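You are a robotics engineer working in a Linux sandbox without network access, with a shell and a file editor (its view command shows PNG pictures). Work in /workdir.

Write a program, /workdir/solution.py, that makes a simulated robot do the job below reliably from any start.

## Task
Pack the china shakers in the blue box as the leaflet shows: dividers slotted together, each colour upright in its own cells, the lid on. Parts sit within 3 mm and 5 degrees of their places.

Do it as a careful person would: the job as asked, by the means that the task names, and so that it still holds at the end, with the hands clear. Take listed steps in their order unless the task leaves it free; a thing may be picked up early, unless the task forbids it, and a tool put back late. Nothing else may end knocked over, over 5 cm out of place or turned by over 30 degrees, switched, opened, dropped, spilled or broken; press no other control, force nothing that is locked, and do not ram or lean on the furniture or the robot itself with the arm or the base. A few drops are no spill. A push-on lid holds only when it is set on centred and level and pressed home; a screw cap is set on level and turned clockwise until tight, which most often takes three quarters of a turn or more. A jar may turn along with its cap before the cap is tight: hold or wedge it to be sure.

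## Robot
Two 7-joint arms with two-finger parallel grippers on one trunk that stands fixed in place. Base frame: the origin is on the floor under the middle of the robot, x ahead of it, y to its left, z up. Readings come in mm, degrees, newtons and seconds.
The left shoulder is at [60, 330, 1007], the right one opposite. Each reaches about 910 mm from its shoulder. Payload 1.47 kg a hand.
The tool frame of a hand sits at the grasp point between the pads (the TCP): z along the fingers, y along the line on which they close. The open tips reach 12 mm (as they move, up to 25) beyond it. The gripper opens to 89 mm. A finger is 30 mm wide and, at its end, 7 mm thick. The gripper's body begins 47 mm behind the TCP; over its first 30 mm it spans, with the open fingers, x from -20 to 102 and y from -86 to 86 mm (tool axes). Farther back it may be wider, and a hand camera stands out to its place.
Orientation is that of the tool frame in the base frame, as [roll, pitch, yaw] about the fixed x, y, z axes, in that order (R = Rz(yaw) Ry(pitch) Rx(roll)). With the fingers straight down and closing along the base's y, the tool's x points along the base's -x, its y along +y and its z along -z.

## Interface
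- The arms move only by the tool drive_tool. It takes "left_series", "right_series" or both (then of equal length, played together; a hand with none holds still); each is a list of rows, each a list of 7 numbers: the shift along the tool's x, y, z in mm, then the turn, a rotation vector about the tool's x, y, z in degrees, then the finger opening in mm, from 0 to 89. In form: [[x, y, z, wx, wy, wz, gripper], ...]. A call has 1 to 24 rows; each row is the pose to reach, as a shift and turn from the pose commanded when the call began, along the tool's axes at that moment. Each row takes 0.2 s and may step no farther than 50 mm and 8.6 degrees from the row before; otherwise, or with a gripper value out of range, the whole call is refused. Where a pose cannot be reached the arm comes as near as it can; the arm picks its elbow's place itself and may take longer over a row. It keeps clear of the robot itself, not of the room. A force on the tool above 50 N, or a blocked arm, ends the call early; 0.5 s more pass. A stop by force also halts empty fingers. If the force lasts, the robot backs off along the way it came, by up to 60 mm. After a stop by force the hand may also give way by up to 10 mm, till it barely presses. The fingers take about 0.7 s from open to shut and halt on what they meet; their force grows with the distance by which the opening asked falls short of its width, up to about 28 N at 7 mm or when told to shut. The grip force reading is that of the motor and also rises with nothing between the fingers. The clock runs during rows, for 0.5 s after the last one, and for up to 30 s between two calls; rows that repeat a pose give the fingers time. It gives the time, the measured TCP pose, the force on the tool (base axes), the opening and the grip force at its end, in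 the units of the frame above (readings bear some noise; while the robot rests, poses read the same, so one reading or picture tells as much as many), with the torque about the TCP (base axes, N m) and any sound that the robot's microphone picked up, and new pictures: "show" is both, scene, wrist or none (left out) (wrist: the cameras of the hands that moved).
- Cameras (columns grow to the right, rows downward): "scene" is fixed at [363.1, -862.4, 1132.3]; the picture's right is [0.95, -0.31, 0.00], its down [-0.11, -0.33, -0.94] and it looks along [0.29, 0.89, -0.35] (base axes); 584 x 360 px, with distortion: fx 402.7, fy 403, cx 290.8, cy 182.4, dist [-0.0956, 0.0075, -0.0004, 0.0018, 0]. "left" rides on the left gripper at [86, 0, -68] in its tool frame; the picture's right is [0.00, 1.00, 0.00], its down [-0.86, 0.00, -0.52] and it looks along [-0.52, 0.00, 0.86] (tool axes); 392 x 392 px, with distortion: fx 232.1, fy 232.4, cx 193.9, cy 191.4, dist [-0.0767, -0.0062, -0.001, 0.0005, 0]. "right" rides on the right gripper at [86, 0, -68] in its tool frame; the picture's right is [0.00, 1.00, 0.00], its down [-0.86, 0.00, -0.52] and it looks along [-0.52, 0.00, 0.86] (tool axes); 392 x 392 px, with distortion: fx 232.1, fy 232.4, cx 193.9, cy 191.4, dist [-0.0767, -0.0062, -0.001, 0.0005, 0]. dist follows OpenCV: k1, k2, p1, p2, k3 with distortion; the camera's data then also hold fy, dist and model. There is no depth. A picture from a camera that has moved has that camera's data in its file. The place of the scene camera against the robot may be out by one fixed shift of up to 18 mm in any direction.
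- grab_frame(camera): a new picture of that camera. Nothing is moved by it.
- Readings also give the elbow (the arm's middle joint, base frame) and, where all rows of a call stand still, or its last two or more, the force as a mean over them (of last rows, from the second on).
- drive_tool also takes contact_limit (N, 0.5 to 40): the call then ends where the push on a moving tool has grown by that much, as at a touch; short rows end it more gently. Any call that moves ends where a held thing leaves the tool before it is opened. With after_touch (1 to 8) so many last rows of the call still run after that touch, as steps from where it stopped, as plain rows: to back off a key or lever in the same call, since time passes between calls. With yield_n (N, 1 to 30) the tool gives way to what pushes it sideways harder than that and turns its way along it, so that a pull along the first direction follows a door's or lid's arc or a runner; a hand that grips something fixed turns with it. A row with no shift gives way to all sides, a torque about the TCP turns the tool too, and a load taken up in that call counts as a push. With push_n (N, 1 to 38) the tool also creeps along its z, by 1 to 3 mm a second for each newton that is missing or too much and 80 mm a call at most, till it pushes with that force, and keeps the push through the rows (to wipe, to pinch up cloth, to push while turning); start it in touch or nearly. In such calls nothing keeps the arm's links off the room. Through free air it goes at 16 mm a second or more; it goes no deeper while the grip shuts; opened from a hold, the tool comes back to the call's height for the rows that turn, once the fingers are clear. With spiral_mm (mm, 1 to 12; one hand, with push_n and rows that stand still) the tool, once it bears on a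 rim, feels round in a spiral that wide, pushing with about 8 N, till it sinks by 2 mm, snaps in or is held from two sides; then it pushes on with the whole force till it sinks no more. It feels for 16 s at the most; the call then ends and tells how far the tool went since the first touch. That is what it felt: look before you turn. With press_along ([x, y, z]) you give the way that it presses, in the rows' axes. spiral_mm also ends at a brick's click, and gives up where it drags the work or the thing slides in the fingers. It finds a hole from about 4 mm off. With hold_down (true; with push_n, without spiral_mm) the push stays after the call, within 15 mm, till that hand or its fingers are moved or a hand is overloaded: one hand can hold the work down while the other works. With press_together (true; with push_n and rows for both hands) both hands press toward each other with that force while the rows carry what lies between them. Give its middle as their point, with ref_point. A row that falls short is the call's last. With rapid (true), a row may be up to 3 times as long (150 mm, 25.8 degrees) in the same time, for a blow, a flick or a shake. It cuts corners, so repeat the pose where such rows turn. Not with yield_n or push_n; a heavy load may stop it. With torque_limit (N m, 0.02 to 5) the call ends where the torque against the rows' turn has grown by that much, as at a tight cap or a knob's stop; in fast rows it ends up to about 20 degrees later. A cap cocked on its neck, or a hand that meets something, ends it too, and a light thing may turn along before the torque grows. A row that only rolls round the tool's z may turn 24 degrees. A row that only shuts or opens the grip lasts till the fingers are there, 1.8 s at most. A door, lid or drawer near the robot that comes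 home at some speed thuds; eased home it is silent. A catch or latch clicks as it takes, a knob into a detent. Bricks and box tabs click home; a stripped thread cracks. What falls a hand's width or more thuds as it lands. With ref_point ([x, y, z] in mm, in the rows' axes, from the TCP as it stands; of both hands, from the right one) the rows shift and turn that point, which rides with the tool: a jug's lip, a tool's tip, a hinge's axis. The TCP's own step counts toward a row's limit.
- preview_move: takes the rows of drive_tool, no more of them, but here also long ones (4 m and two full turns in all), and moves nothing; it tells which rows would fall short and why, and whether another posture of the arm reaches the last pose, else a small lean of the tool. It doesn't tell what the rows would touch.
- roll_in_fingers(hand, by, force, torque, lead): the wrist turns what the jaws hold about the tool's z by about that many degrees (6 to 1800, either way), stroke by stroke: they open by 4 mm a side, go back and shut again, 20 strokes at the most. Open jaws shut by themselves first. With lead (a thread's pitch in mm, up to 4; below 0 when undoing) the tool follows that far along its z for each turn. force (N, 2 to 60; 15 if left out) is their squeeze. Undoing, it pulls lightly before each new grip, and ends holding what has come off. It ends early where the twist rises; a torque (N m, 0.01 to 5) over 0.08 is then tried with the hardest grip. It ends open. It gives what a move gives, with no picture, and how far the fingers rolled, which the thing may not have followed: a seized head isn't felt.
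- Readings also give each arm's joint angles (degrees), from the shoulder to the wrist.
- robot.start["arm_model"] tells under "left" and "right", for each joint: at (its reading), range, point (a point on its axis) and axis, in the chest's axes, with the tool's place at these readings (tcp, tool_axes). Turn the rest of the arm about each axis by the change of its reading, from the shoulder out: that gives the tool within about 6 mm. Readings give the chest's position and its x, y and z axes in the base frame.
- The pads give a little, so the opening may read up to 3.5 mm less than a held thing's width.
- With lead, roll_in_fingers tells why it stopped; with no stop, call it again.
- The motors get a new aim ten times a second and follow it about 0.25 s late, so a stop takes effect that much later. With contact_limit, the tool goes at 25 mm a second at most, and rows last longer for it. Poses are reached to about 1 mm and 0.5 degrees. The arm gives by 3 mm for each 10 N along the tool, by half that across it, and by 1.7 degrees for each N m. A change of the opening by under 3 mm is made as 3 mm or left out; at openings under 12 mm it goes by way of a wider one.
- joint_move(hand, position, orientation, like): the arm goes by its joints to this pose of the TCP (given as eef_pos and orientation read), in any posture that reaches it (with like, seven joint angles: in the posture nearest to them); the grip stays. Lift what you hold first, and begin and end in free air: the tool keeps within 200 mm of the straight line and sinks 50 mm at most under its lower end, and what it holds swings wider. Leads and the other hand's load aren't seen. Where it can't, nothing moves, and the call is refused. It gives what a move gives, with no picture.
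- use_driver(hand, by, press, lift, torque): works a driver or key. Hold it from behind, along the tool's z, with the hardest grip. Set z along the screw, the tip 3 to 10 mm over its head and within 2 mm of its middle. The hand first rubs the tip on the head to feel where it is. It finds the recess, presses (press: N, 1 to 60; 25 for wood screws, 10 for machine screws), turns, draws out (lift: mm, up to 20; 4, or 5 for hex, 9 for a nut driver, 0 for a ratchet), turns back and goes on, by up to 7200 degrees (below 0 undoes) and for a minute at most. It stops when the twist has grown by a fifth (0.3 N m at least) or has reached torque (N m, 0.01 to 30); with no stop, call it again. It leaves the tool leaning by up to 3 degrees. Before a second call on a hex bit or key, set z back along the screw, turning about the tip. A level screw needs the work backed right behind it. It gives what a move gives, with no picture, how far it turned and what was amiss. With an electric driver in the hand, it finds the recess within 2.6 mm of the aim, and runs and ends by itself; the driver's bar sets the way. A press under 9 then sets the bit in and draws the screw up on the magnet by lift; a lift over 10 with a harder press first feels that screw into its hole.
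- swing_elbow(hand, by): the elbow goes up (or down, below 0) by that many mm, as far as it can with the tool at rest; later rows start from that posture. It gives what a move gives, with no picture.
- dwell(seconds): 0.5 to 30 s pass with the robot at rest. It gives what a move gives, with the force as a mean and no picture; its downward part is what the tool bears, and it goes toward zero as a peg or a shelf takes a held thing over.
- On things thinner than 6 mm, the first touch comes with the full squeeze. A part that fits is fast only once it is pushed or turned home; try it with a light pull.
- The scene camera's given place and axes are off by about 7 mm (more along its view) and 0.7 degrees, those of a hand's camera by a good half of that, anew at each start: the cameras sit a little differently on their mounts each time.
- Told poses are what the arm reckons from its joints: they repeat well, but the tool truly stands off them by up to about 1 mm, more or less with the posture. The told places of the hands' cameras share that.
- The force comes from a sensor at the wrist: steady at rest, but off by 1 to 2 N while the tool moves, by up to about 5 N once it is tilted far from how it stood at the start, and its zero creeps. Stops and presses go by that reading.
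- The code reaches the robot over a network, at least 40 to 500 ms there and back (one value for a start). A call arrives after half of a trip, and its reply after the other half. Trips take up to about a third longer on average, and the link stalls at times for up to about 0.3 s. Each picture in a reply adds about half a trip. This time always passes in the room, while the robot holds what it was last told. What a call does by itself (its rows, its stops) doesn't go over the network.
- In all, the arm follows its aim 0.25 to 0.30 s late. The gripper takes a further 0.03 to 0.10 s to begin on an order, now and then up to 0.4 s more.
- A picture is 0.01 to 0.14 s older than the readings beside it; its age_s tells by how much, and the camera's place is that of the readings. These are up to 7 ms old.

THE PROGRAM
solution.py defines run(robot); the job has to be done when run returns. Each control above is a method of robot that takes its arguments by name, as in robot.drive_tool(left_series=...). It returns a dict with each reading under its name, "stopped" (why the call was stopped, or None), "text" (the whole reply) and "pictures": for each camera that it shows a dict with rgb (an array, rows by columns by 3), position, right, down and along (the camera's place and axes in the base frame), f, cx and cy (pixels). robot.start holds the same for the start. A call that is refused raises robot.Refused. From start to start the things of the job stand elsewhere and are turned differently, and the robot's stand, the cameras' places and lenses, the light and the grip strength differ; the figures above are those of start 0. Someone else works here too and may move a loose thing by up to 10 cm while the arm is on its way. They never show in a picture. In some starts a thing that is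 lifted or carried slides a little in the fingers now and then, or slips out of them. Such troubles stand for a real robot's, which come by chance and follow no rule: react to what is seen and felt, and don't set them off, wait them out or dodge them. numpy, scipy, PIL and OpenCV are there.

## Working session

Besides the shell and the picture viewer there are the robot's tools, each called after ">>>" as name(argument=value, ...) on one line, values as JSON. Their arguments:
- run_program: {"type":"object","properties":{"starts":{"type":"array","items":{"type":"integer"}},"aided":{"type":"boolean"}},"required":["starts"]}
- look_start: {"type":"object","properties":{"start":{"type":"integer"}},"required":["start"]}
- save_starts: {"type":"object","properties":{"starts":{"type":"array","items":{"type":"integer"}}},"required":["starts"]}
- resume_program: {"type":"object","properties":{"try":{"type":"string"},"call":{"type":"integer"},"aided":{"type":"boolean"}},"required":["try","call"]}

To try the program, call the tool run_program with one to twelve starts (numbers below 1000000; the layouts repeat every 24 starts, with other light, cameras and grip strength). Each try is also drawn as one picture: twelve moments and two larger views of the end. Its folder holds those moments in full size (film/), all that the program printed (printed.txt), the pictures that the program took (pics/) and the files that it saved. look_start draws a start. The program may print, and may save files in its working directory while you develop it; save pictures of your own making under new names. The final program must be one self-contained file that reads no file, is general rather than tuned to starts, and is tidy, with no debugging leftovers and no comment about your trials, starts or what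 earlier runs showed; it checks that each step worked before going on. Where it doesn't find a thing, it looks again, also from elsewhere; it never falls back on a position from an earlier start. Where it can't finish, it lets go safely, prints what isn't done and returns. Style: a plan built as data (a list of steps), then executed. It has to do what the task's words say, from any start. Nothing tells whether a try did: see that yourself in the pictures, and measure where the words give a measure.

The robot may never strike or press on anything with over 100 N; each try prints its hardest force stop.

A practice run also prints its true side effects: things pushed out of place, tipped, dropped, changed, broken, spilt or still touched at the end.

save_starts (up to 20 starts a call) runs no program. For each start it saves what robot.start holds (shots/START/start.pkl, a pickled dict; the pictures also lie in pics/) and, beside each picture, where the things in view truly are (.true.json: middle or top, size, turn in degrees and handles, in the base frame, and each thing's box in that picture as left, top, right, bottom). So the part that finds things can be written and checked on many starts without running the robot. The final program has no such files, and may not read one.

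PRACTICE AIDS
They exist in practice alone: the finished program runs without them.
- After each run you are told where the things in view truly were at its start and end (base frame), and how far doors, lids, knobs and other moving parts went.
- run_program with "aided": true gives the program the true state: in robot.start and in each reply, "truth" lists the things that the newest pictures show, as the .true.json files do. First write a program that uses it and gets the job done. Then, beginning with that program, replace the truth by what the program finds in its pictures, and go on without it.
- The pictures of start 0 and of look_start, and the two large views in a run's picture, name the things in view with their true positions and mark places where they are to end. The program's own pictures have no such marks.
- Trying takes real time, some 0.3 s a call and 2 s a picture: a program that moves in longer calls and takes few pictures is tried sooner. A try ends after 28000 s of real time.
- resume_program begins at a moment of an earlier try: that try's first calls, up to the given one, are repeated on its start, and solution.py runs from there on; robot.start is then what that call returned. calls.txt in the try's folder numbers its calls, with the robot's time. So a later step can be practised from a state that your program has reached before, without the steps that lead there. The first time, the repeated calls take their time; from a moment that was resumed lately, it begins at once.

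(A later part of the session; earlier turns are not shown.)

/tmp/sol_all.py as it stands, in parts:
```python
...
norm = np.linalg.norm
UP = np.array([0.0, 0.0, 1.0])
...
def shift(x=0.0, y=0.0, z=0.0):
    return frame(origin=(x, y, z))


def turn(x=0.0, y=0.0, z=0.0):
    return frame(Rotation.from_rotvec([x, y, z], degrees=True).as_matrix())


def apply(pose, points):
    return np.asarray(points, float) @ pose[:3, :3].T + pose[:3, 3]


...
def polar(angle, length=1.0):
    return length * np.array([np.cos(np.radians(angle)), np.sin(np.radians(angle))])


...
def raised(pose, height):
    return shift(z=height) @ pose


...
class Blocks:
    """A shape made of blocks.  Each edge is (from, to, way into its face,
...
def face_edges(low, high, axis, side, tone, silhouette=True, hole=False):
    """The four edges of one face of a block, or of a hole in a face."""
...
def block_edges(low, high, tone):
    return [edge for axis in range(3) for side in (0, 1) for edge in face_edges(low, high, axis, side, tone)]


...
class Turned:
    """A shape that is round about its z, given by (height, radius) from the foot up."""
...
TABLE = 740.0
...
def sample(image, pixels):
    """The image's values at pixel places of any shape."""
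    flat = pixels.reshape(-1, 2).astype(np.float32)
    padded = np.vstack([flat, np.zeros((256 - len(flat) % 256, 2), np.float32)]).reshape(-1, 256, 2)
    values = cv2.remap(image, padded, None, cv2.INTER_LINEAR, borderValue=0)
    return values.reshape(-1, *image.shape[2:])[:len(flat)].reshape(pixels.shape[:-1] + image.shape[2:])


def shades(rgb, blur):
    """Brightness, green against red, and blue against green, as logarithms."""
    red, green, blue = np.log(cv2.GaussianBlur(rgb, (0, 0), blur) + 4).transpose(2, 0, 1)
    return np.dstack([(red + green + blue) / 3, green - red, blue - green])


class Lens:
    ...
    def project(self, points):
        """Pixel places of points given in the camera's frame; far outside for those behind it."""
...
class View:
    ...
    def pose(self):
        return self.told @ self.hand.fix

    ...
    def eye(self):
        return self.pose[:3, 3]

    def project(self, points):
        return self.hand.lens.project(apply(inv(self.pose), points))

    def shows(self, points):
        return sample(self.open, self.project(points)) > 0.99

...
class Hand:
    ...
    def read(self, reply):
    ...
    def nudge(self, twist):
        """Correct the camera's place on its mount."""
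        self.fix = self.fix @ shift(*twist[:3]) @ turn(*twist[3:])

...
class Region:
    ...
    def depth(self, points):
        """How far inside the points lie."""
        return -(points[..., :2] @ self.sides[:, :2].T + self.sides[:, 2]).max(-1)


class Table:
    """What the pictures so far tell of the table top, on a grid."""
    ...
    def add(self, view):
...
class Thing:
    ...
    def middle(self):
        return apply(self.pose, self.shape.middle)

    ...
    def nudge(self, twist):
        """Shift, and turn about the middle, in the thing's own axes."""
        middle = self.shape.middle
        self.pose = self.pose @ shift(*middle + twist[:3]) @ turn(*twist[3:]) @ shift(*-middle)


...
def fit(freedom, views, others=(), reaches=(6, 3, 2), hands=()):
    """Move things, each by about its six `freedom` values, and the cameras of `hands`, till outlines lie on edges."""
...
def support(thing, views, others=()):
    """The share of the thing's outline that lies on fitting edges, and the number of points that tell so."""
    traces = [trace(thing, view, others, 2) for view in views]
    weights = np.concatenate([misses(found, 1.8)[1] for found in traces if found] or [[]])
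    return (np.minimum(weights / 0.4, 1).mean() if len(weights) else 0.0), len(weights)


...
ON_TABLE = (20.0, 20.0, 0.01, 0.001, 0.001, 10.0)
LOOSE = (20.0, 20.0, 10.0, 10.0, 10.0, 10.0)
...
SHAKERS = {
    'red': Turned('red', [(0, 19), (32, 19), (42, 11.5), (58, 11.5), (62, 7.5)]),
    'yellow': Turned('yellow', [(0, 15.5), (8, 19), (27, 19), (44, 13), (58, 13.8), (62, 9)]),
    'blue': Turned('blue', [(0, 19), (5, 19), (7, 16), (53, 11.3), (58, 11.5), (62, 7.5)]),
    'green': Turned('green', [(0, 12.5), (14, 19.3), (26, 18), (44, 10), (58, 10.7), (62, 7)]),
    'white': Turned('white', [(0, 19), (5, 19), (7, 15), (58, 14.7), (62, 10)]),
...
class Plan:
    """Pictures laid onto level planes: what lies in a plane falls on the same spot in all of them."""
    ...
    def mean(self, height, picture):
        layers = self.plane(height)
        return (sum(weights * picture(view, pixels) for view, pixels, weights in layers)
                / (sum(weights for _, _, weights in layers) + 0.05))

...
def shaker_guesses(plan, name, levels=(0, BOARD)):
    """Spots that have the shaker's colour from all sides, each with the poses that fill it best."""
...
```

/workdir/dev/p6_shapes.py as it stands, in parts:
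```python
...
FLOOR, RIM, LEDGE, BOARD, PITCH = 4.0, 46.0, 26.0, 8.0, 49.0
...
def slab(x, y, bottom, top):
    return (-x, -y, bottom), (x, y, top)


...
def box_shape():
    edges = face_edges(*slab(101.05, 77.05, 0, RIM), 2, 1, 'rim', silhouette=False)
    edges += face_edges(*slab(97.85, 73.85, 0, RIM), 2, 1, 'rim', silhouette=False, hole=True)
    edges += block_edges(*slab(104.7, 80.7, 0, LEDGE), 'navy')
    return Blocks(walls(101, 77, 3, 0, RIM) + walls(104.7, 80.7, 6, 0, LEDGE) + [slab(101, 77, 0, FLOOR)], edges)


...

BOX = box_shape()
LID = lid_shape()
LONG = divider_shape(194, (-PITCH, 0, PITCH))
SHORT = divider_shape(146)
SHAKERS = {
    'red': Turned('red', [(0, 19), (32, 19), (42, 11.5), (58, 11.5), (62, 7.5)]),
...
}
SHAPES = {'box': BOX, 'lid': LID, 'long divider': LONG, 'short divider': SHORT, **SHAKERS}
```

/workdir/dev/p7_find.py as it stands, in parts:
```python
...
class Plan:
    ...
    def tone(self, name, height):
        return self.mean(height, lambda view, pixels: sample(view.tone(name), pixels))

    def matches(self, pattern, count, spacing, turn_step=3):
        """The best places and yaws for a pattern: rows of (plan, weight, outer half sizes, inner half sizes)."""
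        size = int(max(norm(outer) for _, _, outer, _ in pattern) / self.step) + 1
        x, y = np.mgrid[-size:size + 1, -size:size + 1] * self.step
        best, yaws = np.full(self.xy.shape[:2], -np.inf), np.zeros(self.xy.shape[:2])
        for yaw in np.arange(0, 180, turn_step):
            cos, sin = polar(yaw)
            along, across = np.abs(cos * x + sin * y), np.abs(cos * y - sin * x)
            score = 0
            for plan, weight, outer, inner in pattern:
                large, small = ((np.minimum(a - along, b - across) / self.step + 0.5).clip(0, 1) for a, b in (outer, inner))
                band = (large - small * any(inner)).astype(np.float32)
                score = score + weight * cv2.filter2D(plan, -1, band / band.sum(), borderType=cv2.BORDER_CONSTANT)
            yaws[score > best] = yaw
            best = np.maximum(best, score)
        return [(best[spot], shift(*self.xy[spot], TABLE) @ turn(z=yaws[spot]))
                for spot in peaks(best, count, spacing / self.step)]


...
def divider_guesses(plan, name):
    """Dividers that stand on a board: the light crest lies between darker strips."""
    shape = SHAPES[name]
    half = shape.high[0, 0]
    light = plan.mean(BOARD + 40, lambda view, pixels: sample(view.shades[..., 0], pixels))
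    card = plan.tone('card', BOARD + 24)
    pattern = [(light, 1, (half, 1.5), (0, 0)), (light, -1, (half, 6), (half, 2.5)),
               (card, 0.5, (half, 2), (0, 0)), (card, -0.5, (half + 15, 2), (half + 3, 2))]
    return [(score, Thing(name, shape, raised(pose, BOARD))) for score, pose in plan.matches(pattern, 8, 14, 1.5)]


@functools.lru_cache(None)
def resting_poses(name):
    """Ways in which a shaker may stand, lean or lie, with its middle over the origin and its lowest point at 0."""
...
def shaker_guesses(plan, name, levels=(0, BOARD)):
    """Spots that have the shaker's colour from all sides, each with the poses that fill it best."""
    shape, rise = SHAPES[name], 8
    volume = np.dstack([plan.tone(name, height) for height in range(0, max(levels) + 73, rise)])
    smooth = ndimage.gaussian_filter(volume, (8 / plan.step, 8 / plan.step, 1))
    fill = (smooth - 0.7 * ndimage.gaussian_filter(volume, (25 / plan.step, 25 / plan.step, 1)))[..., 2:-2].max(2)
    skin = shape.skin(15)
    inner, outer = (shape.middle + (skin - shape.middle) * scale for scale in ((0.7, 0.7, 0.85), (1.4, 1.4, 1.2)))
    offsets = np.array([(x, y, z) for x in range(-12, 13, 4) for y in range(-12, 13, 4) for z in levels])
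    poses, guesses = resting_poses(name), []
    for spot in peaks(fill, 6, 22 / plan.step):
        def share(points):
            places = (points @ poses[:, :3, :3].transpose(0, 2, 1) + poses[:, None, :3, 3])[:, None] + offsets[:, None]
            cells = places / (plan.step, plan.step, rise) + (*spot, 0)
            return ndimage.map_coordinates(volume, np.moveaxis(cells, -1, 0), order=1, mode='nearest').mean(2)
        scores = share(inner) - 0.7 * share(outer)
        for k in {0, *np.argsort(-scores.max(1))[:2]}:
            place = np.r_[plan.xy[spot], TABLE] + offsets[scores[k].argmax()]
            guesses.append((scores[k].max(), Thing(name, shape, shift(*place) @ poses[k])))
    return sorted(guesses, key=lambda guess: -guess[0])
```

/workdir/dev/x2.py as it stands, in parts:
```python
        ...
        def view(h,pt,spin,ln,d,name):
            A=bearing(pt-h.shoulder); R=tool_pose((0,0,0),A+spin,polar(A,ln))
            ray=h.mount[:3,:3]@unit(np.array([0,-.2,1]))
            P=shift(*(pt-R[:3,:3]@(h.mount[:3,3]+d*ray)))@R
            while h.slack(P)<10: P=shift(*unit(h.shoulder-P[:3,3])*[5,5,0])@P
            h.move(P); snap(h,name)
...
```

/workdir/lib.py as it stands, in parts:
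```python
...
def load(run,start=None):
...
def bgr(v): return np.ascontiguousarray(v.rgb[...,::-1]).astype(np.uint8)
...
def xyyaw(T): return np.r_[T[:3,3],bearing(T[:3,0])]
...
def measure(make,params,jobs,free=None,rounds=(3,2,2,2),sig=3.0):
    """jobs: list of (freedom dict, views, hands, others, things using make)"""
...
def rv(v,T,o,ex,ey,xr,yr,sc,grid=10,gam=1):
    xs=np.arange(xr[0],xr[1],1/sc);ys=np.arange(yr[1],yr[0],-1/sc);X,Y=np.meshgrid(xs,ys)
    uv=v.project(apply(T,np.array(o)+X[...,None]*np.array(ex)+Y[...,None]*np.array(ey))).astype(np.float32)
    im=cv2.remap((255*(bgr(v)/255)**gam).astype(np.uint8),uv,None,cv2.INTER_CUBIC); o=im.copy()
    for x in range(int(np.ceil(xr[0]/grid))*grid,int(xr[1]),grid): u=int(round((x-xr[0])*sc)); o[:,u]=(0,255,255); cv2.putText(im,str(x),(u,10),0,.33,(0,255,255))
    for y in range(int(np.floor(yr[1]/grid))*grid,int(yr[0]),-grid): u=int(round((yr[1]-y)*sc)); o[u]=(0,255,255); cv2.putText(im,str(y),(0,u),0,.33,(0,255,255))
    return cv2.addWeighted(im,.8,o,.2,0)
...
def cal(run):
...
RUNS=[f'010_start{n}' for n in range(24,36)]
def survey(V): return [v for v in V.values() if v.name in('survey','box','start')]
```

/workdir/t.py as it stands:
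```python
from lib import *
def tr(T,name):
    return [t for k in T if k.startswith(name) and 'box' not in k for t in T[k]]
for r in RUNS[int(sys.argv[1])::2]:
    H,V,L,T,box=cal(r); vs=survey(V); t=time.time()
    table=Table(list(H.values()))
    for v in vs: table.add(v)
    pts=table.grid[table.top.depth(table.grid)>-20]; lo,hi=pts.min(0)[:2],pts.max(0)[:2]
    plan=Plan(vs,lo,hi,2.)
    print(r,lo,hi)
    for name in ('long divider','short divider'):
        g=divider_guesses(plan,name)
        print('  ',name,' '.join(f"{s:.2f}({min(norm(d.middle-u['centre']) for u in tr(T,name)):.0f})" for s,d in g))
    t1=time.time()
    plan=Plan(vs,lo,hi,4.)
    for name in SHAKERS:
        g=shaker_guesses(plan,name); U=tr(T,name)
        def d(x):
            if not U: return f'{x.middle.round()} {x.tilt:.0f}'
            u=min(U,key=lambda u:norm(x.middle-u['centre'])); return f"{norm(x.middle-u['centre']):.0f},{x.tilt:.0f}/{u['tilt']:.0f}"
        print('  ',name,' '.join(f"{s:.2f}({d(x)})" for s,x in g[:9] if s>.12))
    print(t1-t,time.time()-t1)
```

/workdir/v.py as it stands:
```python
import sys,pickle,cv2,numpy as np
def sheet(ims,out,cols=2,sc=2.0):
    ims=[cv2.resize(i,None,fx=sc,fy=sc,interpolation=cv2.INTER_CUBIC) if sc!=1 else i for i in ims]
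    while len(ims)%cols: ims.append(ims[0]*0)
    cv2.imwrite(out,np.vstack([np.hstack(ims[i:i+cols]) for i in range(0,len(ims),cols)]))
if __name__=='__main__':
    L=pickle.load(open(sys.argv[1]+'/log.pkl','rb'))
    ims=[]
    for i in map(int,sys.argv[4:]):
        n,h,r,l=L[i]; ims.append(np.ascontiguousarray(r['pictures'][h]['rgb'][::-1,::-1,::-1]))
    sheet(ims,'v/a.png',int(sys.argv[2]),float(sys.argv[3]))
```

```bash
cd /workdir; sed -i 's/for height in range(0, max(levels) + 73, rise)/for height in np.arange(0, max(levels) + 73, rise)/' dev/p7_find.py
python - <<'E'
s=open('/workdir/dev/p7_find.py').read()
s=s.replace("""(card, 0.5, (half, 2), (0, 0)), (card, -0.5, (half + 15, 2), (half + 3, 2))]""","""(card, 0.5, (half, 2), (half - 20, 2)), (card, -0.5, (half + 20, 2), (half + 3, 2))]""")
open('/workdir/dev/p7_find.py','w').write(s)
E
export OMP_NUM_THREADS=1 OPENBLAS_NUM_THREADS=1; (python t.py 0 > /tmp/o0 & python t.py 1 > /tmp/o1; wait); cut -c1-230 /tmp/o0; cut -c1-230 /tmp/o1 | head -30
```

```text
010_start24 [ 490. -590.] [1090.  740.]
   long divider 0.50(1) 0.45(2) 0.41(611) 0.37(615) 0.36(661) 0.35(608) 0.32(666) 0.32(655)
   short divider 0.60(1) 0.56(3) 0.54(3) 0.32(604) 0.32(623) 0.32(664) 0.31(631) 0.31(654)
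   red 0.61(1,0/0) 0.57(6,20/0) 0.53(9,95/90) 0.52(1,95/90) 0.41(17,0/90)
   yellow 0.71(2,0/0) 0.67(2,0/0) 0.65(4,20/0) 0.62(4,20/0)
   blue 0.70(1,0/0) 0.67(2,0/0) 0.62(10,20/0) 0.56(6,20/0)
   green 0.70(2,0/0) 0.70(2,0/0) 0.65(3,20/0) 0.64(6,20/0) 0.21(343,58/0) 0.18(340,58/0) 0.15(303,58/0) 0.13(300,58/0)
   white 0.56(2,0/0) 0.55(3,0/0) 0.55(7,20/0) 0.51(4,20/0) 0.50(513,95/0) 0.46(513,95/0) 0.46(300,20/0) 0.45(594,58/0) 0.44(588,58/0)
   black 0.52([ 590. -426.  766.] 95) 0.52([ 590. -434.  758.] 95) 0.49([ 710. -186.  775.] 20) 0.48([ 710. -186.  779.] 0) 0.47([ 590. -422.  771.] 0) 0.40([ 798. -282.  766.] 95) 0.39([ 802. -286.  758.] 95) 0.38([ 778. -162.  7
10.498826742172241 4.115719556808472
010_start26 [   0. -120.] [1090. 1090.]
   long divider 0.62(2) 0.54(608) 0.54(614) 0.50(642) 0.49(4) 0.47(620) 0.42(474) 0.42(665)
   short divider 0.71(1) 0.71(4) 0.69(1) 0.45(609) 0.45(357) 0.43(482) 0.42(644) 0.41(557)
   red 0.70(1,0/0) 0.68(1,0/0) 0.67(4,20/0) 0.61(4,20/0)
   yellow 0.74(1,0/0) 0.64(4,20/0) 0.64(1,0/0) 0.61(4,20/0)
   blue 0.64(1,0/0) 0.59(1,20/17) 0.56(6,20/0) 0.51(6,0/17)
   green 0.70(1,0/0) 0.69(1,0/0) 0.64(6,20/0) 0.64(8,20/0) 0.14(260,58/0) 0.14(246,58/0)
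   white 0.66(1,0/0) 0.60(7,20/0) 0.58(1,0/0) 0.57(7,20/0) 0.51(279,20/0) 0.50(601,20/0) 0.49(601,95/0) 0.48(274,0/0) 0.46(378,95/0)
   black 0.68([696. 104. 779.] 0) 0.63([696. 108. 783.] 20) 0.54([644. 244. 779.] 0) 0.51([168. 516. 783.] 20) 0.51([164. 520. 778.] 58) 0.50([644. 244. 775.] 20) 0.48([ 60. 520. 783.] 20) 0.48([ 60. 520. 783.] 20) 0.47([ 60. 520.
17.70161008834839 5.5020246505737305
010_start28 [ 490. -570.] [1090.  740.]
   long divider 0.51(1) 0.49(581) 0.49(2) 0.43(618) 0.41(578) 0.40(588) 0.36(609) 0.35(633)
   short divider 0.68(3) 0.60(1) 0.56(1) 0.41(568) 0.38(574) 0.37(620) 0.34(334) 0.31(596)
   red 0.70(1,0/0) 0.70(2,0/0) 0.63(4,20/0) 0.62(6,20/0)
   yellow 0.72(1,0/0) 0.71(1,0/0) 0.63(4,20/0) 0.61(4,20/0)
   blue 0.70(1,0/0) 0.65(7,20/0) 0.61(0,0/0) 0.54(7,20/0)
   green 0.71(2,0/0) 0.70(4,0/0) 0.64(3,20/0) 0.64(3,20/0) 0.16(272,58/0) 0.16(283,58/0) 0.15(323,58/0) 0.14(324,58/0)
   white 0.63(2,0/0) 0.59(3,0/0) 0.58(5,20/0) 0.55(8,20/0) 0.54(276,20/0) 0.54(517,95/0) 0.52(337,95/0) 0.51(334,95/0) 0.51(517,95/0)
   black 0.58([ 566. -322.  771.] 0) 0.55([ 562. -322.  783.] 20) 0.52([ 690. -170.  779.] 0) 0.51([ 686. -166.  783.] 20) 0.37([642. 438. 766.] 95) 0.35([ 478. -198.  758.] 95) 0.34([ 482. -194.  758.] 95) 0.34([638. 438. 770.] 5
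10.092242956161499 3.808493137359619
010_start30 [ 480. -570.] [1090.  740.]
   long divider 0.52(4) 0.50(600) 0.49(4) 0.43(638) 0.42(596) 0.40(633) 0.37(607) 0.34(653)
   short divider 0.71(1) 0.62(2) 0.54(1) 0.40(583) 0.36(593) 0.35(633) 0.34(639) 0.32(217)
   red 0.70(1,0/0) 0.65(1,0/0) 0.62(5,20/0) 0.61(5,20/0)
   yellow 0.71(2,0/0) 0.70(3,0/0) 0.63(5,20/0) 0.62(5,20/0)
   blue 0.70(1,0/0) 0.69(3,20/18) 0.61(7,0/18) 0.60(9,20/0)
   green 0.70(1,0/0) 0.66(4,20/0) 0.60(6,20/0) 0.58(8,20/0) 0.58(9,0/0) 0.12(320,58/0)
   white 0.63(3,0/0) 0.60(7,20/0) 0.57(6,20/0) 0.56(1,0/0) 0.51(515,95/0) 0.50(513,95/0) 0.47(238,20/0) 0.46(292,58/0) 0.45(273,58/0)
   black 0.57([ 708. -186.  771.] 0) 0.53([ 708. -186.  775.] 20) 0.50([ 568. -434.  758.] 95) 0.49([ 568. -430.  758.] 95) 0.43([ 784. -226.  778.] 58) 0.42([ 788. -234.  775.] 20) 0.42([ 796. -278.  766.] 95) 0.42([ 788. -270.  
10.54428482055664 3.989534378051758
010_start32 [ 490. -570.] [1090.  560.]
   long divider 0.58(1) 0.54(1) 0.40(673) 0.37(635) 0.36(450) 0.36(344) 0.35(663) 0.34(629)
   short divider 0.60(2) 0.53(3) 0.50(7) 0.42(627) 0.41(672) 0.40(212) 0.38(645) 0.37(233)
   red 0.71(2,0/0) 0.71(3,0/0) 0.64(5,20/0) 0.63(8,20/0)
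   yellow 0.72(2,0/0) 0.71(2,0/0) 0.68(4,20/0) 0.64(4,20/0)
   blue 0.64(3,0/0) 0.59(4,0/0) 0.56(7,20/0) 0.55(7,20/0)
   green 0.69(2,0/0) 0.64(8,20/0) 0.63(4,0/0) 0.58(7,20/0) 0.15(224,58/0) 0.15(239,58/0) 0.14(289,58/0) 0.14(285,58/0)
   white 0.62(2,0/0) 0.61(0,0/0) 0.59(5,20/0) 0.57(6,20/0) 0.48(285,20/0) 0.45(337,58/0) 0.45(279,20/0) 0.45(326,20/0) 0.44(370,95/0)
   black 0.64([ 858. -386.  758.] 95) 0.60([ 686. -250.  779.] 0) 0.60([ 858. -390.  758.] 95) 0.55([ 686. -246.  783.] 20) 0.49([ 842. -382.  771.] 0) 0.46([586. 326. 766.] 95) 0.46([582. 334. 758.] 95) 0.43([610. 346. 766.] 95) 
9.996460676193237 3.1310477256774902
010_start34 [ 490. -570.] [1090.  740.]
   long divider 0.57(2) 0.56(2) 0.55(571) 0.49(603) 0.48(577) 0.44(609) 0.41(579) 0.39(628)
   short divider 0.77(0) 0.67(3) 0.63(1) 0.38(612) 0.38(206) 0.37(564) 0.37(577) 0.36(400)
   red 0.72(2,0/0) 0.70(3,20/16) 0.64(4,20/0) 0.64(3,20/16) 0.62(5,0/16)
   yellow 0.73(0,0/0) 0.71(2,0/0) 0.69(5,20/0) 0.66(4,20/0)
   blue 0.67(2,0/0) 0.67(2,0/0) 0.62(6,20/0) 0.56(8,20/0)
   green 0.71(2,0/0) 0.69(2,0/0) 0.65(3,20/0) 0.64(3,20/0) 0.17(359,58/0) 0.16(366,58/0)
   white 0.64(4,20/15) 0.61(1,0/0) 0.59(6,20/0) 0.58(7,0/15) 0.46(205,95/0) 0.46(359,58/0) 0.46(363,58/0) 0.46(522,95/0) 0.44(522,95/0)
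   black 0.60([ 578. -322.  771.] 0) 0.58([ 706. -190.  771.] 0) 0.55([ 578. -318.  775.] 20) 0.55([ 706. -186.  775.] 20) 0.45([ 798. -282.  758.] 95) 0.43([ 790. -286.  758.] 95) 0.43([ 786. -150.  758.] 95) 0.43([ 786. -142.  7
10.241012811660767 3.8403613567352295
010_start25 [ 470. -570.] [1090.  740.]
   long divider 0.48(3) 0.41(580) 0.40(2) 0.38(576) 0.37(617) 0.33(614) 0.33(16) 0.31(622)
   short divider 0.62(2) 0.56(4) 0.49(3) 0.38(622) 0.37(580) 0.32(305) 0.31(577) 0.30(617)
   red 0.69(0,0/0) 0.63(1,0/0) 0.62(5,20/0) 0.60(5,20/0)
   yellow 0.69(8,0/0) 0.65(1,0/0) 0.63(5,20/0) 0.60(5,20/0)
   blue 0.68(1,0/0) 0.60(7,20/0) 0.58(6,95/97) 0.55(3,95/97) 0.45(23,0/97)
   green 0.70(2,0/0) 0.67(2,0/0) 0.62(3,20/0) 0.61(5,20/0) 0.13(338,58/0) 0.12(340,58/0) 0.12(222,58/0)
   white 0.64(2,0/0) 0.61(2,0/0) 0.59(4,20/0) 0.58(6,20/0) 0.52(316,20/0) 0.47(320,58/0) 0.47(227,95/0) 0.47(575,58/0) 0.47(572,95/0)
   black 0.64([ 710. -190.  771.] 0) 0.61([ 558. -350.  771.] 0) 0.59([ 710. -186.  775.] 20) 0.57([ 558. -350.  783.] 20) 0.37([578. 310. 778.] 58) 0.37([586. 310. 778.] 58) 0.36([ 798. -278.  766.] 95) 0.36([ 802. -158.  758.] 9
10.730377674102783 4.314338684082031
010_start27 [ 480. -570.] [1090.  740.]
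   long divider 0.58(1) 0.57(1) 0.49(616) 0.42(608) 0.41(649) 0.37(623) 0.36(651) 0.30(348)
   short divider 0.67(0) 0.62(0) 0.54(2) 0.47(607) 0.45(655) 0.41(662) 0.38(619) 0.33(411)
   red 0.69(1,0/0) 0.66(2,0/0) 0.62(4,20/0) 0.61(8,20/0) 0.26(40,95/0) 0.21(39,95/0)
   yellow 0.72(1,0/0) 0.65(4,20/0) 0.60(0,0/0) 0.59(3,20/0)
   blue 0.63(2,0/0) 0.62(2,20/16) 0.57(2,20/16) 0.54(9,20/0) 0.54(5,0/16)
   green 0.67(4,0/0) 0.66(0,0/0) 0.64(6,20/0) 0.61(6,20/0) 0.24(346,58/0) 0.24(320,58/0) 0.23(320,58/0) 0.22(364,58/0) 0.22(346,58/0)
   white 0.65(1,0/0) 0.61(1,0/0) 0.60(6,20/0) 0.57(7,20/0) 0.50(350,20/0) 0.50(350,20/0) 0.48(537,95/0) 0.47(557,20/0) 0.46(285,95/0)
   black 0.53([ 584. -434.  758.] 95) 0.53([ 688. -194.  779.] 0) 0.52([ 588. -438.  758.] 95) 0.50([ 692. -194.  783.] 20) 0.40([ 768. -286.  770.] 58) 0.39([ 760. -230.  778.] 58) 0.39([ 760. -230.  778.] 58) 0.39([ 760. -222.  
10.485183000564575 3.7209067344665527
010_start29 [ 480. -580.] [1090.  740.]
   long divider 0.57(1) 0.55(605) 0.53(0) 0.50(645) 0.49(597) 0.45(638) 0.34(612) 0.30(660)
   short divider 0.85(0) 0.76(1) 0.51(0) 0.44(642) 0.38(595) 0.36(650) 0.34(669) 0.33(246)
   red 0.69(2,0/0) 0.66(5,20/0) 0.61(3,0/0) 0.56(4,20/0)
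   yellow 0.73(1,0/0) 0.69(0,0/0) 0.66(3,20/0) 0.66(4,20/0)
   blue 0.67(1,0/0) 0.64(1,0/0) 0.62(6,20/0) 0.56(8,20/0)
   green 0.67(1,0/0) 0.63(2,0/0) 0.63(3,20/0) 0.61(3,20/0) 0.15(344,58/0) 0.14(344,58/0) 0.14(262,58/0) 0.14(259,58/0)
   white 0.58(5,20/0) 0.57(2,0/0) 0.57(3,0/0) 0.56(6,20/0) 0.47(199,20/0) 0.45(477,95/0) 0.45(196,20/0) 0.44(563,58/0) 0.44(477,95/0)
   black 0.62([ 568. -324.  771.] 0) 0.59([ 568. -320.  775.] 20) 0.53([ 696. -328.  779.] 0) 0.50([ 696. -324.  775.] 20) 0.45([ 788. -292.  758.] 95) 0.44([ 792. -292.  758.] 95) 0.42([ 788. -232.  766.] 95) 0.42([ 780. -232.  7
10.301640748977661 3.913102626800537
```

```bash
cd /workdir; cat > t.py <<'E'
from lib import *
def tr(T,name):
    return [t for k in T if k.startswith(name) and 'box' not in k for t in T[k]]
INIT={'red':[(0,19),(32,19),(42,11.8),(53,11.8),(58,11.8),(62,8)],
 'yellow':[(0,15.5),(8,19),(27,19),(44,12.5),(53,13.5),(58,13.8),(62,9)],
 'blue':[(0,19),(5,19),(7,16),(53,11.3),(58,11.5),(62,7.5)],
 'green':[(0,12.5),(14,19),(26,18),(44,10),(53,10.7),(58,10.7),(62,7)],
 'white':[(0,19),(5,19),(7,15),(53,14.7),(58,14.7),(62,10)],
 'black':[(0,16),(20,19),(44,14.5),(53,15.4),(58,15.4),(62,10.5)]}
names=list(SHAKERS)[int(sys.argv[1])::2]
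jobs={c:[] for c in names}
for r in RUNS:
    H,V,L,T,box=cal(r); vs=survey(V)
    plan=Plan(vs,(450,-560) if r[-2:]!='26' else (400,-100),(900,60) if r[-2:]!='26' else (900,400),4.)
    S=[]
    for c in SHAKERS:
        g=[x for s,x in shaker_guesses(plan,c) if s>.5 and norm(x.middle-box.middle)>120 and x.middle[0]<890]; got=[]
        for x in g:
            if len(got)<2 and all(norm(x.middle-y.middle)>30 for y in got): got.append(x)
        S+=got
    for s in S:
        if s.name in names:
            near=[v for v in vs if norm(v.eye-s.middle)<380 and v.shows(s.middle[None])[0]]
            if len(near)<3: continue
            oth=[o for o in S if norm(o.middle-s.middle)<120]
            fit({s:LOOSE},near,oth,(5,3,2)); q=support(s,near,oth)
            if q[0]>.45: jobs[s.name].append(({s:LOOSE if s.tilt>8 else (20,20,10,.01,.01,10)},near,[],oth,[s]))
            if s.tilt<8: s.pose=shift(*s.middle)@shift(*-s.shape.middle)
H,V,L=load('007_start13')
H['left'].nudge(np.array([-2.48,-3.36,-2.87,-0.22,-0.15,0.24]))
for k,c in enumerate(SHAKERS):
    if c not in names: continue
    if k:
        v=V[4*k+3]; h=H['right']; h.read(L[4*k+2][3]); P=h.pose
        s=Thing(c,SHAKERS[c],shift(*P[:3,3]-UP*71)); fit({s:LOOSE},[v],reaches=(12,8,5,3,2)); jobs[c]+=[({s:LOOSE},[v],[],[],[s])]*3
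    n=len(INIT[c]); p={}
    for i,(z,r) in enumerate(INIT[c]):
        p[f'r{i}']=float(r)
        if 0<i<n-1: p[f'z{i}']=float(z)
    def make(**p): return Turned(c,[(p.get(f'z{i}',62.*(i>0)),p[f'r{i}']) for i in range(n)])
    print(c,len(jobs[c]))
    p=measure(make,p,jobs[c],rounds=(2,2,2),sig=.7)
    s=make(**p); print([(round(float(a),1),round(float(b),1)) for a,b in zip(s.z,s.r)])
    print(np.array([j[4][0].pose[2,3]-740 for j in jobs[c] if j[4][0].tilt<3]).round(1))
    print(np.array([support(j[4][0],j[1],j[3])[0] for j in jobs[c]]))
E
export OMP_NUM_THREADS=1 OPENBLAS_NUM_THREADS=1; time (python t.py 0 > /tmp/o0 & python t.py 1 > /tmp/o1; wait); cat /tmp/o0 /tmp/o1
```

```text
red 17
{'r0': 17.43, 'r1': 18.53, 'z1': 33.03, 'r2': 11.41, 'z2': 42.22, 'r3': 11.93, 'z3': 53.17, 'r4': 11.49, 'z4': 59.25, 'r5': 10.4} sd [0.1  0.07 0.36 0.35 0.58 0.17 0.68 0.17 0.49 0.23] rms 0.4817970366595776
[(0.0, 17.4), (33.0, 18.5), (42.2, 11.4), (53.2, 11.9), (59.2, 11.5), (62.0, 10.4)]
[7.5 7.  6.  7.4 6.7 7.2 6.4 6.7 5.5 6.8 6.  6.  7.2 6. ]
[0.85 0.65 0.76 0.89 0.82 0.91 0.9  0.88 0.94 0.83 0.8  0.73 0.78 0.93 0.87 0.78 0.71]
blue 21
{'r0': 18.51, 'r1': 19.0, 'z1': 5.66, 'r2': 14.13, 'z2': 7.16, 'r3': 11.4, 'z3': 51.69, 'r4': 11.57, 'z4': 58.3, 'r5': 9.36} sd [0.09 0.07 0.31 0.16 0.63 0.09 0.68 0.08 0.3  0.23] rms 0.44632001082505635
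[(0.0, 18.5), (5.7, 19.0), (7.2, 14.1), (51.7, 11.4), (58.3, 11.6), (62.0, 9.4)]
[  8.5   9.5   6.8   8.2   7.9   7.4   8.2   8.3   7.3   7.6   8.9   8.8   7.3 189.1 189.1 189.1]
[0.9  0.87 0.55 0.92 0.86 0.91 0.89 0.85 0.88 0.9  0.79 0.9  0.85 0.89 0.53 0.89 0.92 0.89 0.63 0.63 0.63]
white 19
{'r0': 18.17, 'r1': 19.02, 'z1': 5.19, 'r2': 15.16, 'z2': 7.16, 'r3': 14.82, 'z3': 53.38, 'r4': 14.06, 'z4': 58.46, 'r5': 11.79} sd [0.12 0.08 0.38 0.14 0.61 0.08 0.65 0.14 0.4  0.35] rms 0.5004489532629182
[(0.0, 18.2), (5.2, 19.0), (7.2, 15.2), (53.4, 14.8), (58.5, 14.1), (62.0, 11.8)]
[ 10.8   9.1   8.1   8.9   8.8   8.2   9.    9.6   8.9   8.8   9.3   8.9  11.5   9.5   9.  188.7 188.7 188.7]
[0.95 0.98 0.97 0.95 0.91 0.95 0.94 0.55 0.94 0.91 0.91 0.94 0.91 0.9  0.95 0.92 0.63 0.63 0.63]
yellow 18
{'r0': 15.21, 'r1': 18.39, 'z1': 8.01, 'r2': 18.67, 'z2': 25.84, 'r3': 12.76, 'z3': 43.67, 'r4': 13.48, 'z4': 53.04, 'r5': 12.32, 'z5': 59.63, 'r6': 10.54} sd [0.22 0.11 0.48 0.1  0.5  0.25 0.6  0.14 0.65 0.16 0.42 0.41] rms 0.5046433903047024
[(0.0, 15.2), (8.0, 18.4), (25.8, 18.7), (43.7, 12.8), (53.0, 13.5), (59.6, 12.3), (62.0, 10.5)]
[ 10.4   8.    8.6   7.7   7.4   6.5   8.5   7.8   8.7   7.3   8.5   8.3   8.1   8.3   8.1 188.4 188.4 188.4]
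[0.92 0.9  0.89 0.94 0.88 0.9  0.85 0.91 0.87 0.84 0.82 0.91 0.86 0.92 0.85 0.51 0.51 0.51]
green 21
{'r0': 11.37, 'r1': 17.56, 'z1': 10.9, 'r2': 17.77, 'z2': 23.52, 'r3': 10.17, 'z3': 42.99, 'r4': 10.99, 'z4': 53.11, 'r5': 10.46, 'z5': 58.68, 'r6': 8.42} sd [0.19 0.08 0.33 0.08 0.41 0.18 0.48 0.09 0.61 0.12 0.35 0.26] rms 0.5119875130572126
[(0.0, 11.4), (10.9, 17.6), (23.5, 17.8), (43.0, 10.2), (53.1, 11.0), (58.7, 10.5), (62.0, 8.4)]
[9.6 7.6 7.2 7.1 7.  7.  6.  8.1 7.9 5.7 7.3 5.8 9.  8.5 6.8 8.6 7.8]
[0.94 0.95 0.96 0.97 0.99 0.97 0.95 0.95 0.94 0.77 0.95 0.89 0.89 0.91 0.91 0.96 0.97 0.79 0.58 0.58 0.58]
black 13
{'r0': 14.08, 'r1': 18.28, 'z1': 18.57, 'r2': 14.14, 'z2': 43.4, 'r3': 14.88, 'z3': 53.08, 'r4': 14.52, 'z4': 58.47, 'r5': 9.82} sd [0.16 0.08 0.44 0.17 0.64 0.13 0.67 0.13 0.36 0.51] rms 0.5036381842699792
[(0.0, 14.1), (18.6, 18.3), (43.4, 14.1), (53.1, 14.9), (58.5, 14.5), (62.0, 9.8)]
[6.8 6.1 6.9 6.5 6.1 5.8 6.8 6.4 8.2 7.6]
[0.89 0.85 0.92 0.9  0.77 0.92 0.89 0.9  0.82 0.95 0.86 0.86 0.86]
real	0m49.957s
user	1m35.532s
sys	0m2.711s
```

```bash
cd /workdir; python - <<'E'
s=open('dev/p6_shapes.py').read()
i=s.index("SHAKERS = {"); j=s.index("SHAPES =")
s=s[:i]+'''SHAKERS = {name: Turned(name, profile) for name, profile in {
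    'red': [(0, 18.3), (33, 18.7), (42, 11.5), (53, 11.9), (58.5, 11.5), (62, 9)],
    'yellow': [(0, 15.3), (8, 18.6), (26, 18.7), (44, 12.7), (53, 13.7), (59, 12.8), (62, 10)],
    'blue': [(0, 18.7), (5.3, 18.9), (7.2, 14.8), (52, 11.4), (58.3, 11.5), (62, 8.8)],
    'green': [(0, 12), (12, 18.2), (24.5, 17.8), (43, 10.2), (53, 11), (58.5, 10.5), (62, 8)],
    'white': [(0, 18.5), (5.2, 19), (7.2, 15.1), (53, 14.8), (58.5, 14.2), (62, 11.3)],
    'black': [(0, 15), (19, 18.5), (43.5, 14.2), (53, 15.2), (58.5, 14.6), (62, 10.5)]}.items()}
'''+s[j:]
open('dev/p6_shapes.py','w').write(s)
E
cat > t.py <<'E'
from lib import *
H,V,L,T,box=cal('010_start27'); vs=survey(V)
c=np.array([960,70,860.]); vs.sort(key=lambda v:-v.shows(c+np.mgrid[-80:81:40,-220:221:40,-100:101:50].reshape(3,-1).T).mean())
print([(v.eye.round()) for v in vs[:4]])
sheet([bgr(v) for v in vs[:4]],'v/a.png',4,1)
E
python t.py
```

```text
[array([ 481.,  152., 1072.]), array([ 373.,   -6., 1073.]), array([491.,  83., 990.]), array([ 272.,  151., 1152.])]
```

View /workdir/v/a.png

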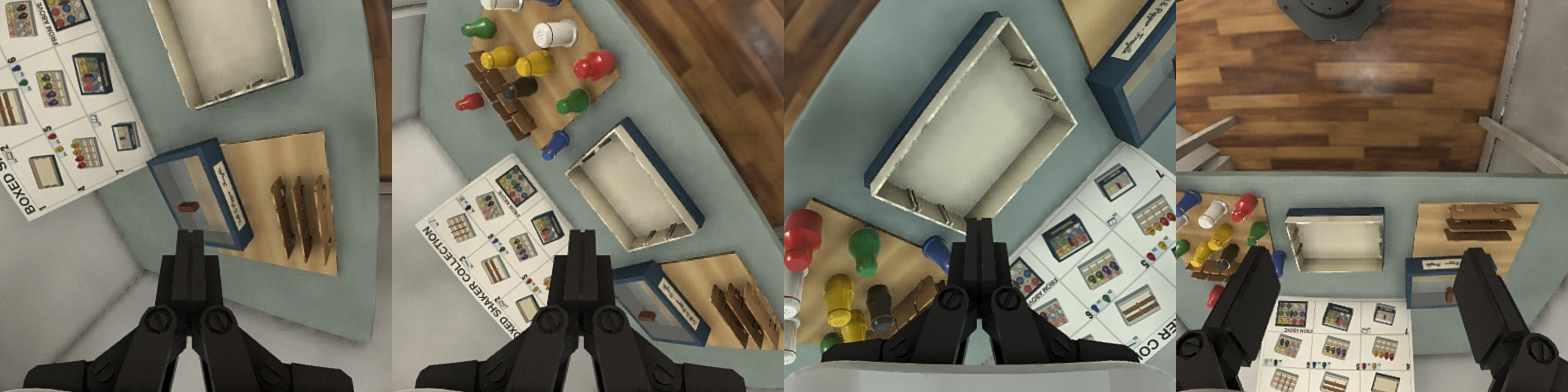

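```bash
cd /workdir; cat > t.py <<'E'
from lib import *
from scipy.optimize import least_squares
H,V,L,T,box=cal('010_start27'); vs=survey(V)
c=np.array([960,70,860.]); vs.sort(key=lambda v:-v.shows(c+np.mgrid[-80:81:40,-220:221:40,-100:101:50].reshape(3,-1).T).mean())
def P(p): return shift(p[0],p[1],742)@turn(z=p[2])@turn(x=p[3])
def f(p):
    A=P(p); w,h=p[4],p[5]
    return np.r_[vs[0].project(apply(A,[[-w,0,0],[-w,h,0]])).ravel()-[153,150,11,215],vs[1].project(apply(A,[[w,0,0],[w,h,0]])).ravel()-[122,152,23,224]]
r=least_squares(f,[880,70,-90,55,220,320]); print(r.x,r.fun)
sheet([rv(v,P(r.x),(0,0,0),(1,0,0),(0,1,0),(-250,250),(-30,350),1,grid=50) for v in vs[:3]],'v/a.png',3,1)
E
python t.py
```

```text
[892.65  49.26 -91.38  59.05 196.63 317.18] [-0.52  0.59  3.64 -2.95  0.57 -0.53 -4.28  3.44]
```

View /workdir/v/a.png

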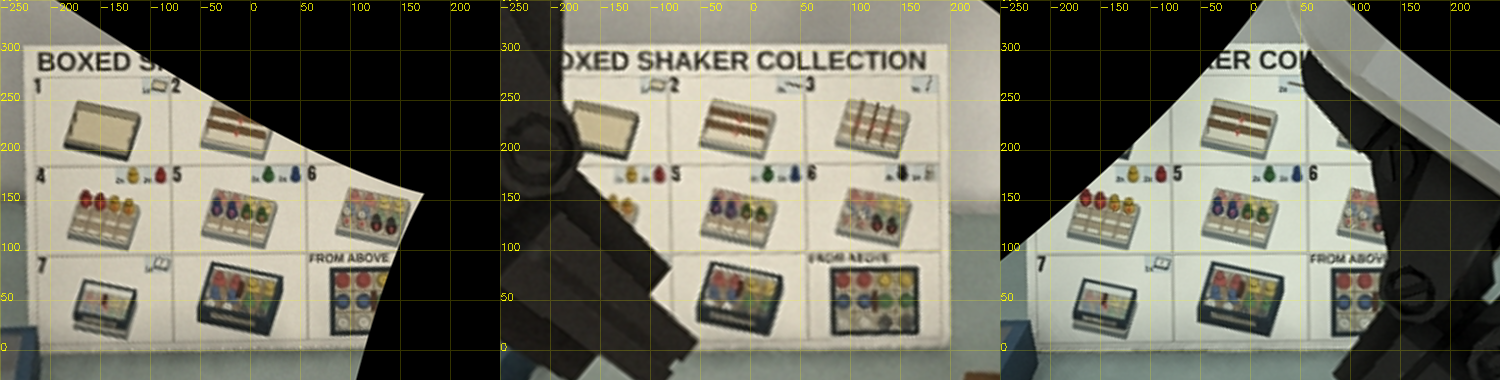

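```bash
cd /workdir; python - <<'E'
s=open('dev/p6_shapes.py').read()
s=s.replace("BOX = box_shape()\n",'''def board_shape(x=135.0, y=128.0):
    return Blocks([slab(x, y, 0, BOARD)], block_edges(*slab(x, y, 0, BOARD), 'top'), 8.0)


LEAFLET = Blocks([((-212, 0, -150), (212, 306, 0))], face_edges((-212, 0, 0), (212, 306, 0), 2, 1, 'white', False), 8.0)
PLANK = board_shape()
BOX = box_shape()
''')
open('dev/p6_shapes.py','w').write(s)
s=open('dev/p7_find.py').read()
i=s.index("    def matches"); j=s.index("@functools.lru_cache(None)\ndef resting")
s=s[:i]+'''    def matches(self, pattern, count, spacing, yaws=range(0, 180, 3)):
        """The best places and yaws for a pattern of bands."""
        size = int(max(norm(np.add(band.outer, (0, abs(band.offset)))) for band in pattern) / self.step) + 1
        x, y = np.mgrid[-size:size + 1, -size:size + 1] * self.step
        best, best_yaws = np.full(self.xy.shape[:2], -np.inf), np.zeros(self.xy.shape[:2])
        for yaw in yaws:
            cos, sin = polar(yaw)
            score = 0
            for band in pattern:
                along, across = np.abs(cos * x + sin * y), np.abs(cos * y - sin * x - band.offset)
                outer, inner = ((np.minimum(a - along, b - across) / self.step + 0.5).clip(0, 1)
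                                for a, b in (band.outer, band.inner))
                kernel = (outer - inner).astype(np.float32)
                score += band.weight * cv2.filter2D(band.plan, -1, kernel / kernel.sum(), borderType=cv2.BORDER_CONSTANT)
            best_yaws[score > best] = yaw
            best = np.maximum(best, score)
        return [(best[spot], shift(*self.xy[spot], TABLE) @ turn(z=best_yaws[spot]))
                for spot in peaks(best, count, spacing / self.step)]


# The area between two rectangles, given by their half sizes, and how much a plan's values count there.
Band = namedtuple('Band', 'plan weight outer inner offset', defaults=((-9, -9), 0))


def peaks(scores, count, spacing):
    """Indices of the highest local maxima."""
    tops = np.argwhere((scores == ndimage.maximum_filter(scores, 2 * int(spacing) + 1)) & (scores > 0.05))
    return [tuple(top) for top in tops[np.argsort(-scores[tuple(tops.T)])[:count]]]


def box_guesses(plan):
    cream, navy = plan.tone('cream', RIM), plan.tone('navy', LEDGE / 2)
    pattern = [Band(cream, 1, (101, 77), (91, 67)), Band(cream, -1, (115, 91), (104, 80)), Band(navy, 1, (108, 84), (101, 77))]
    return [pose for _, pose in plan.matches(pattern, 3, 40)]


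def lid_guesses(plan):
    navy, tab = plan.tone('navy', BOARD + 44), plan.tone('tab', BOARD + 58)
    pattern = [Band(navy, 1, (105, 81), (93, 69)), Band(navy, -0.5, (120, 96), (108, 84)),
               Band(navy, -0.5, (90, 66), (78, 54)), Band(tab, 0.5, (6, 21))]
    return [raised(pose, BOARD - 2) for _, pose in plan.matches(pattern, 3, 40)]


def leaflet_guesses(plan):
    low, high = plan.tone('table', 0), plan.tone('pale', 100)
    pattern = [Band(plan.tone('pale', 0) - low, 1, (212, 12), offset=12), Band(low, 1, (212, 12), offset=-12),
               Band(low, 0.5, (240, 8), (212, 8), 0), Band(high, 1, (212, 20), offset=58)]
    return [raised(pose, 2) @ turn(x=60) for _, pose in plan.matches(pattern, 3, 40, range(0, 360, 3))]


def board_guesses(plan):
    wood, table = plan.tone('wood', BOARD), plan.tone('table', BOARD)
    half = PLANK.high[0, :2]
    pattern = [Band(wood - table, 1, half, half - 20), Band(table - wood, 1, half + 20, half)]
    return [pose for _, pose in plan.matches(pattern, 4, 60)]


def divider_guesses(plan, name):
    """Dividers that stand on a board: the light crest lies between darker strips."""
    half = SHAPES[name].high[0, 0]
    light = plan.mean(BOARD + 40, lambda view, pixels: sample(view.shades[..., 0], pixels))
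    card = plan.tone('card', BOARD + 24)
    pattern = [Band(light, 1, (half, 1.5)), Band(light, -1, (half, 6), (half, 2.5)),
               Band(card, 0.5, (half, 2), (half - 20, 2)), Band(card, -0.5, (half + 20, 2), (half + 3, 2))]
    return [raised(pose, BOARD) for _, pose in plan.matches(pattern, 8, 14, np.arange(0, 180, 1.5))]


'''+s[j:]
open('dev/p7_find.py','w').write(s)
E
cat > t.py <<'E'
from lib import *
def tr(T,name):
    return [t for k in T if k.startswith(name) and 'box' not in k for t in T[k]]
jobs=[]
for r in RUNS[int(sys.argv[1])::2]:
    H,V,L,T,box=cal(r); vs=survey(V); t=time.time()
    table=Table(list(H.values()))
    for v in vs: table.add(v)
    pts=table.grid[table.top.depth(table.grid)>-20]; lo,hi=pts.min(0)[:2],pts.max(0)[:2]
    plan=Plan(vs,lo,hi,4.)
    print(r)
    out=[]
    for p in leaflet_guesses(plan):
        x=Thing('leaflet',LEAFLET,p); fit({x:(20,20,20,1,3,3)},vs,(),(10,6,3,2)); out.append(f'{xyyaw(x.pose).round()} {x.tilt:.0f} {support(x,vs)[0]:.2f}')
    print('  ',*out); out=[]
    for k,p in enumerate(board_guesses(plan)):
        x=Thing('board',PLANK,p); fit({x:ON_TABLE},vs,(),(10,6,3,2)); out.append(f'{xyyaw(x.pose).round()} {support(x,vs)[0]:.2f}')
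        if k<2 and r[-2:] in('24','25','28','29'):
            q=measure(board_shape,dict(x=135.,y=128.),[({x:ON_TABLE},vs,[],[],[x])],rounds=(10,6,4,2),sig=10); out.append(f'{support(x,vs)[0]:.2f}')
    print('  ',*out,time.time()-t)
E
export OMP_NUM_THREADS=1 OPENBLAS_NUM_THREADS=1; time (python t.py 0 > /tmp/o0 & python t.py 1 > /tmp/o1; wait); cat /tmp/o0 /tmp/o1
```

```text
010_start24
   [900.  45. 744. -83.] 60 0.92 [ 778.  186.  744. -150.] 60 0.24 [ 590.   -7.  749. -101.] 61 0.22
{'x': 132.18, 'y': 129.36} sd [0.15 0.16] rms 0.5729163390353018
{'x': 134.46, 'y': 129.53} sd [0.2  0.23] rms 0.4303962254041813
   [ 684. -220.  740.   89.] 0.70 0.68 [672. 402. 740.  98.] 0.59 0.63 [585. 389. 740.  99.] 0.49 [ 571. -217.  740.   89.] 0.40 4.476691722869873
010_start26
   [607. 618. 745. -55.] 61 0.90 [822. 767. 754. 124.] 60 0.31 [619. 825. 737. -96.] 61 0.26
   [693. 245. 740. 136.] 0.66 [270. 685. 740. 132.] 0.54 [148. 567. 740. 137.] 0.36 [766. 630. 740.  36.] 0.16 4.358744144439697
010_start28
   [881.  36. 745. -91.] 61 0.97 [ 721.  198.  757. -163.] 61 0.27 [748.  26. 755.  16.] 60 0.27
{'x': 132.59, 'y': 129.27} sd [0.18 0.17] rms 0.5660399136207195
{'x': 134.17, 'y': 129.74} sd [0.21 0.19] rms 0.4374728247475496
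   [ 663. -204.  740.   96.] 0.71 0.70 [685. 388. 740.  89.] 0.68 0.74 [ 551. -214.  740.   94.] 0.41 [648.  39. 740.  92.] 0.16 4.548784494400024
010_start30
   [889.  52. 744. -82.] 59 0.94 [ 792.  198.  745. -147.] 60 0.26 [795. -54. 738. -33.] 60 0.29
   [ 681. -220.  740.   90.] 0.74 [688. 380. 740.  91.] 0.65 [ 567. -220.  740.   90.] 0.43 [1009.  145.  740.   98.] 0.17 4.259538650512695
010_start32
   [869.  79. 744. -94.] 60 0.79 [948.  -1. 742. -69.] 60 0.27 [1009.   37.  740.   78.] 60 0.16
   [ 664. -227.  740.   79.] 0.69 [671. 396. 740.  93.] 0.53 [1002.  -16.  740.  175.] 0.16 [1008.  169.  740.   86.] 0.17 3.2248284816741943
010_start34
   [906.  71. 744. -79.] 59 0.93 [ 780.  177.  742. -138.] 58 0.23 [865. -18. 757.   3.] 59 0.32
   [ 681. -220.  740.   90.] 0.72 [683. 358. 740.  94.] 0.60 [ 566. -220.  740.   90.] 0.40 [1049.   16.  740.  101.] 0.18 3.545635461807251
010_start25
   [876. 120. 743. -90.] 59 0.93 [756. 178. 736.  67.] 61 0.21 [739.   9. 761.  10.] 59 0.26
{'x': 132.64, 'y': 129.47} sd [0.16 0.17] rms 0.648042245212976
{'x': 134.18, 'y': 129.15} sd [0.17 0.25] rms 0.41416965323576016
   [ 682. -220.  740.   90.] 0.61 0.60 [677. 369. 740.  99.] 0.57 0.60 [1005.   43.  740.   90.] 0.18 [1005.  219.  740.   90.] 0.15 4.506800889968872
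010_start27
   [893.  58. 743. -89.] 59 0.92 [738. 154. 736.  64.] 60 0.21 [559. 174. 753. -83.] 61 0.21
   [ 658. -223.  740.   86.] 0.68 [678. 391. 740.  90.] 0.61 [577. 389. 740.  93.] 0.53 [1023.  -20.  740.   90.] 0.18 3.8532392978668213
010_start29
   [898.  72. 744. -92.] 59 0.94 [708. -37. 757. -31.] 61 0.38 [796. 102. 759. 151.] 60 0.27
{'x': 134.07, 'y': 129.61} sd [0.16 0.17] rms 0.5042490612711112
{'x': 132.1, 'y': 129.34} sd [0.16 0.2 ] rms 0.47596000018978973
   [ 671. -225.  740.   89.] 0.70 0.74 [680. 379. 740.  91.] 0.64 0.63 [ 571. -223.  740.   89.] 0.41 [1026.  -18.  740.   87.] 0.16 4.93485951423645
010_start31
   [910.  96. 744. -91.] 59 0.88 [557. -44. 742. -96.] 60 0.19 [809. -71. 748. -16.] 61 0.20
   [ 682. -222.  740.   91.] 0.61 [660. 367. 740.  93.] 0.53 [501. 358. 740.  93.] 0.43 [1038.   12.  740.   89.] 0.17 3.9439520835876465
010_start33
   [890. 115. 744. -93.] 58 0.96 [551. -21. 751. -94.] 60 0.24 [553. 162. 765. -87.] 60 0.36
   [ 673. -239.  740.   86.] 0.61 [683. 376. 740.  93.] 0.59 [1016.   32.  740.   87.] 0.15 [ 687.  144.  740. -177.] 0.20 3.9453930854797363
010_start35
   [902. 142. 745. -89.] 61 0.84 [552. 243. 748. -86.] 60 0.26 [722. 221. 742.  60.] 60 0.20
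   [ 679. -170.  740.   90.] 0.77 [679. 440. 740.  90.] 0.61 [ 562. -170.  740.   90.] 0.44 [1034.   64.  740.   90.] 0.14 3.77593994140625
real	0m27.913s
user	0m53.225s
sys	0m1.285s
```

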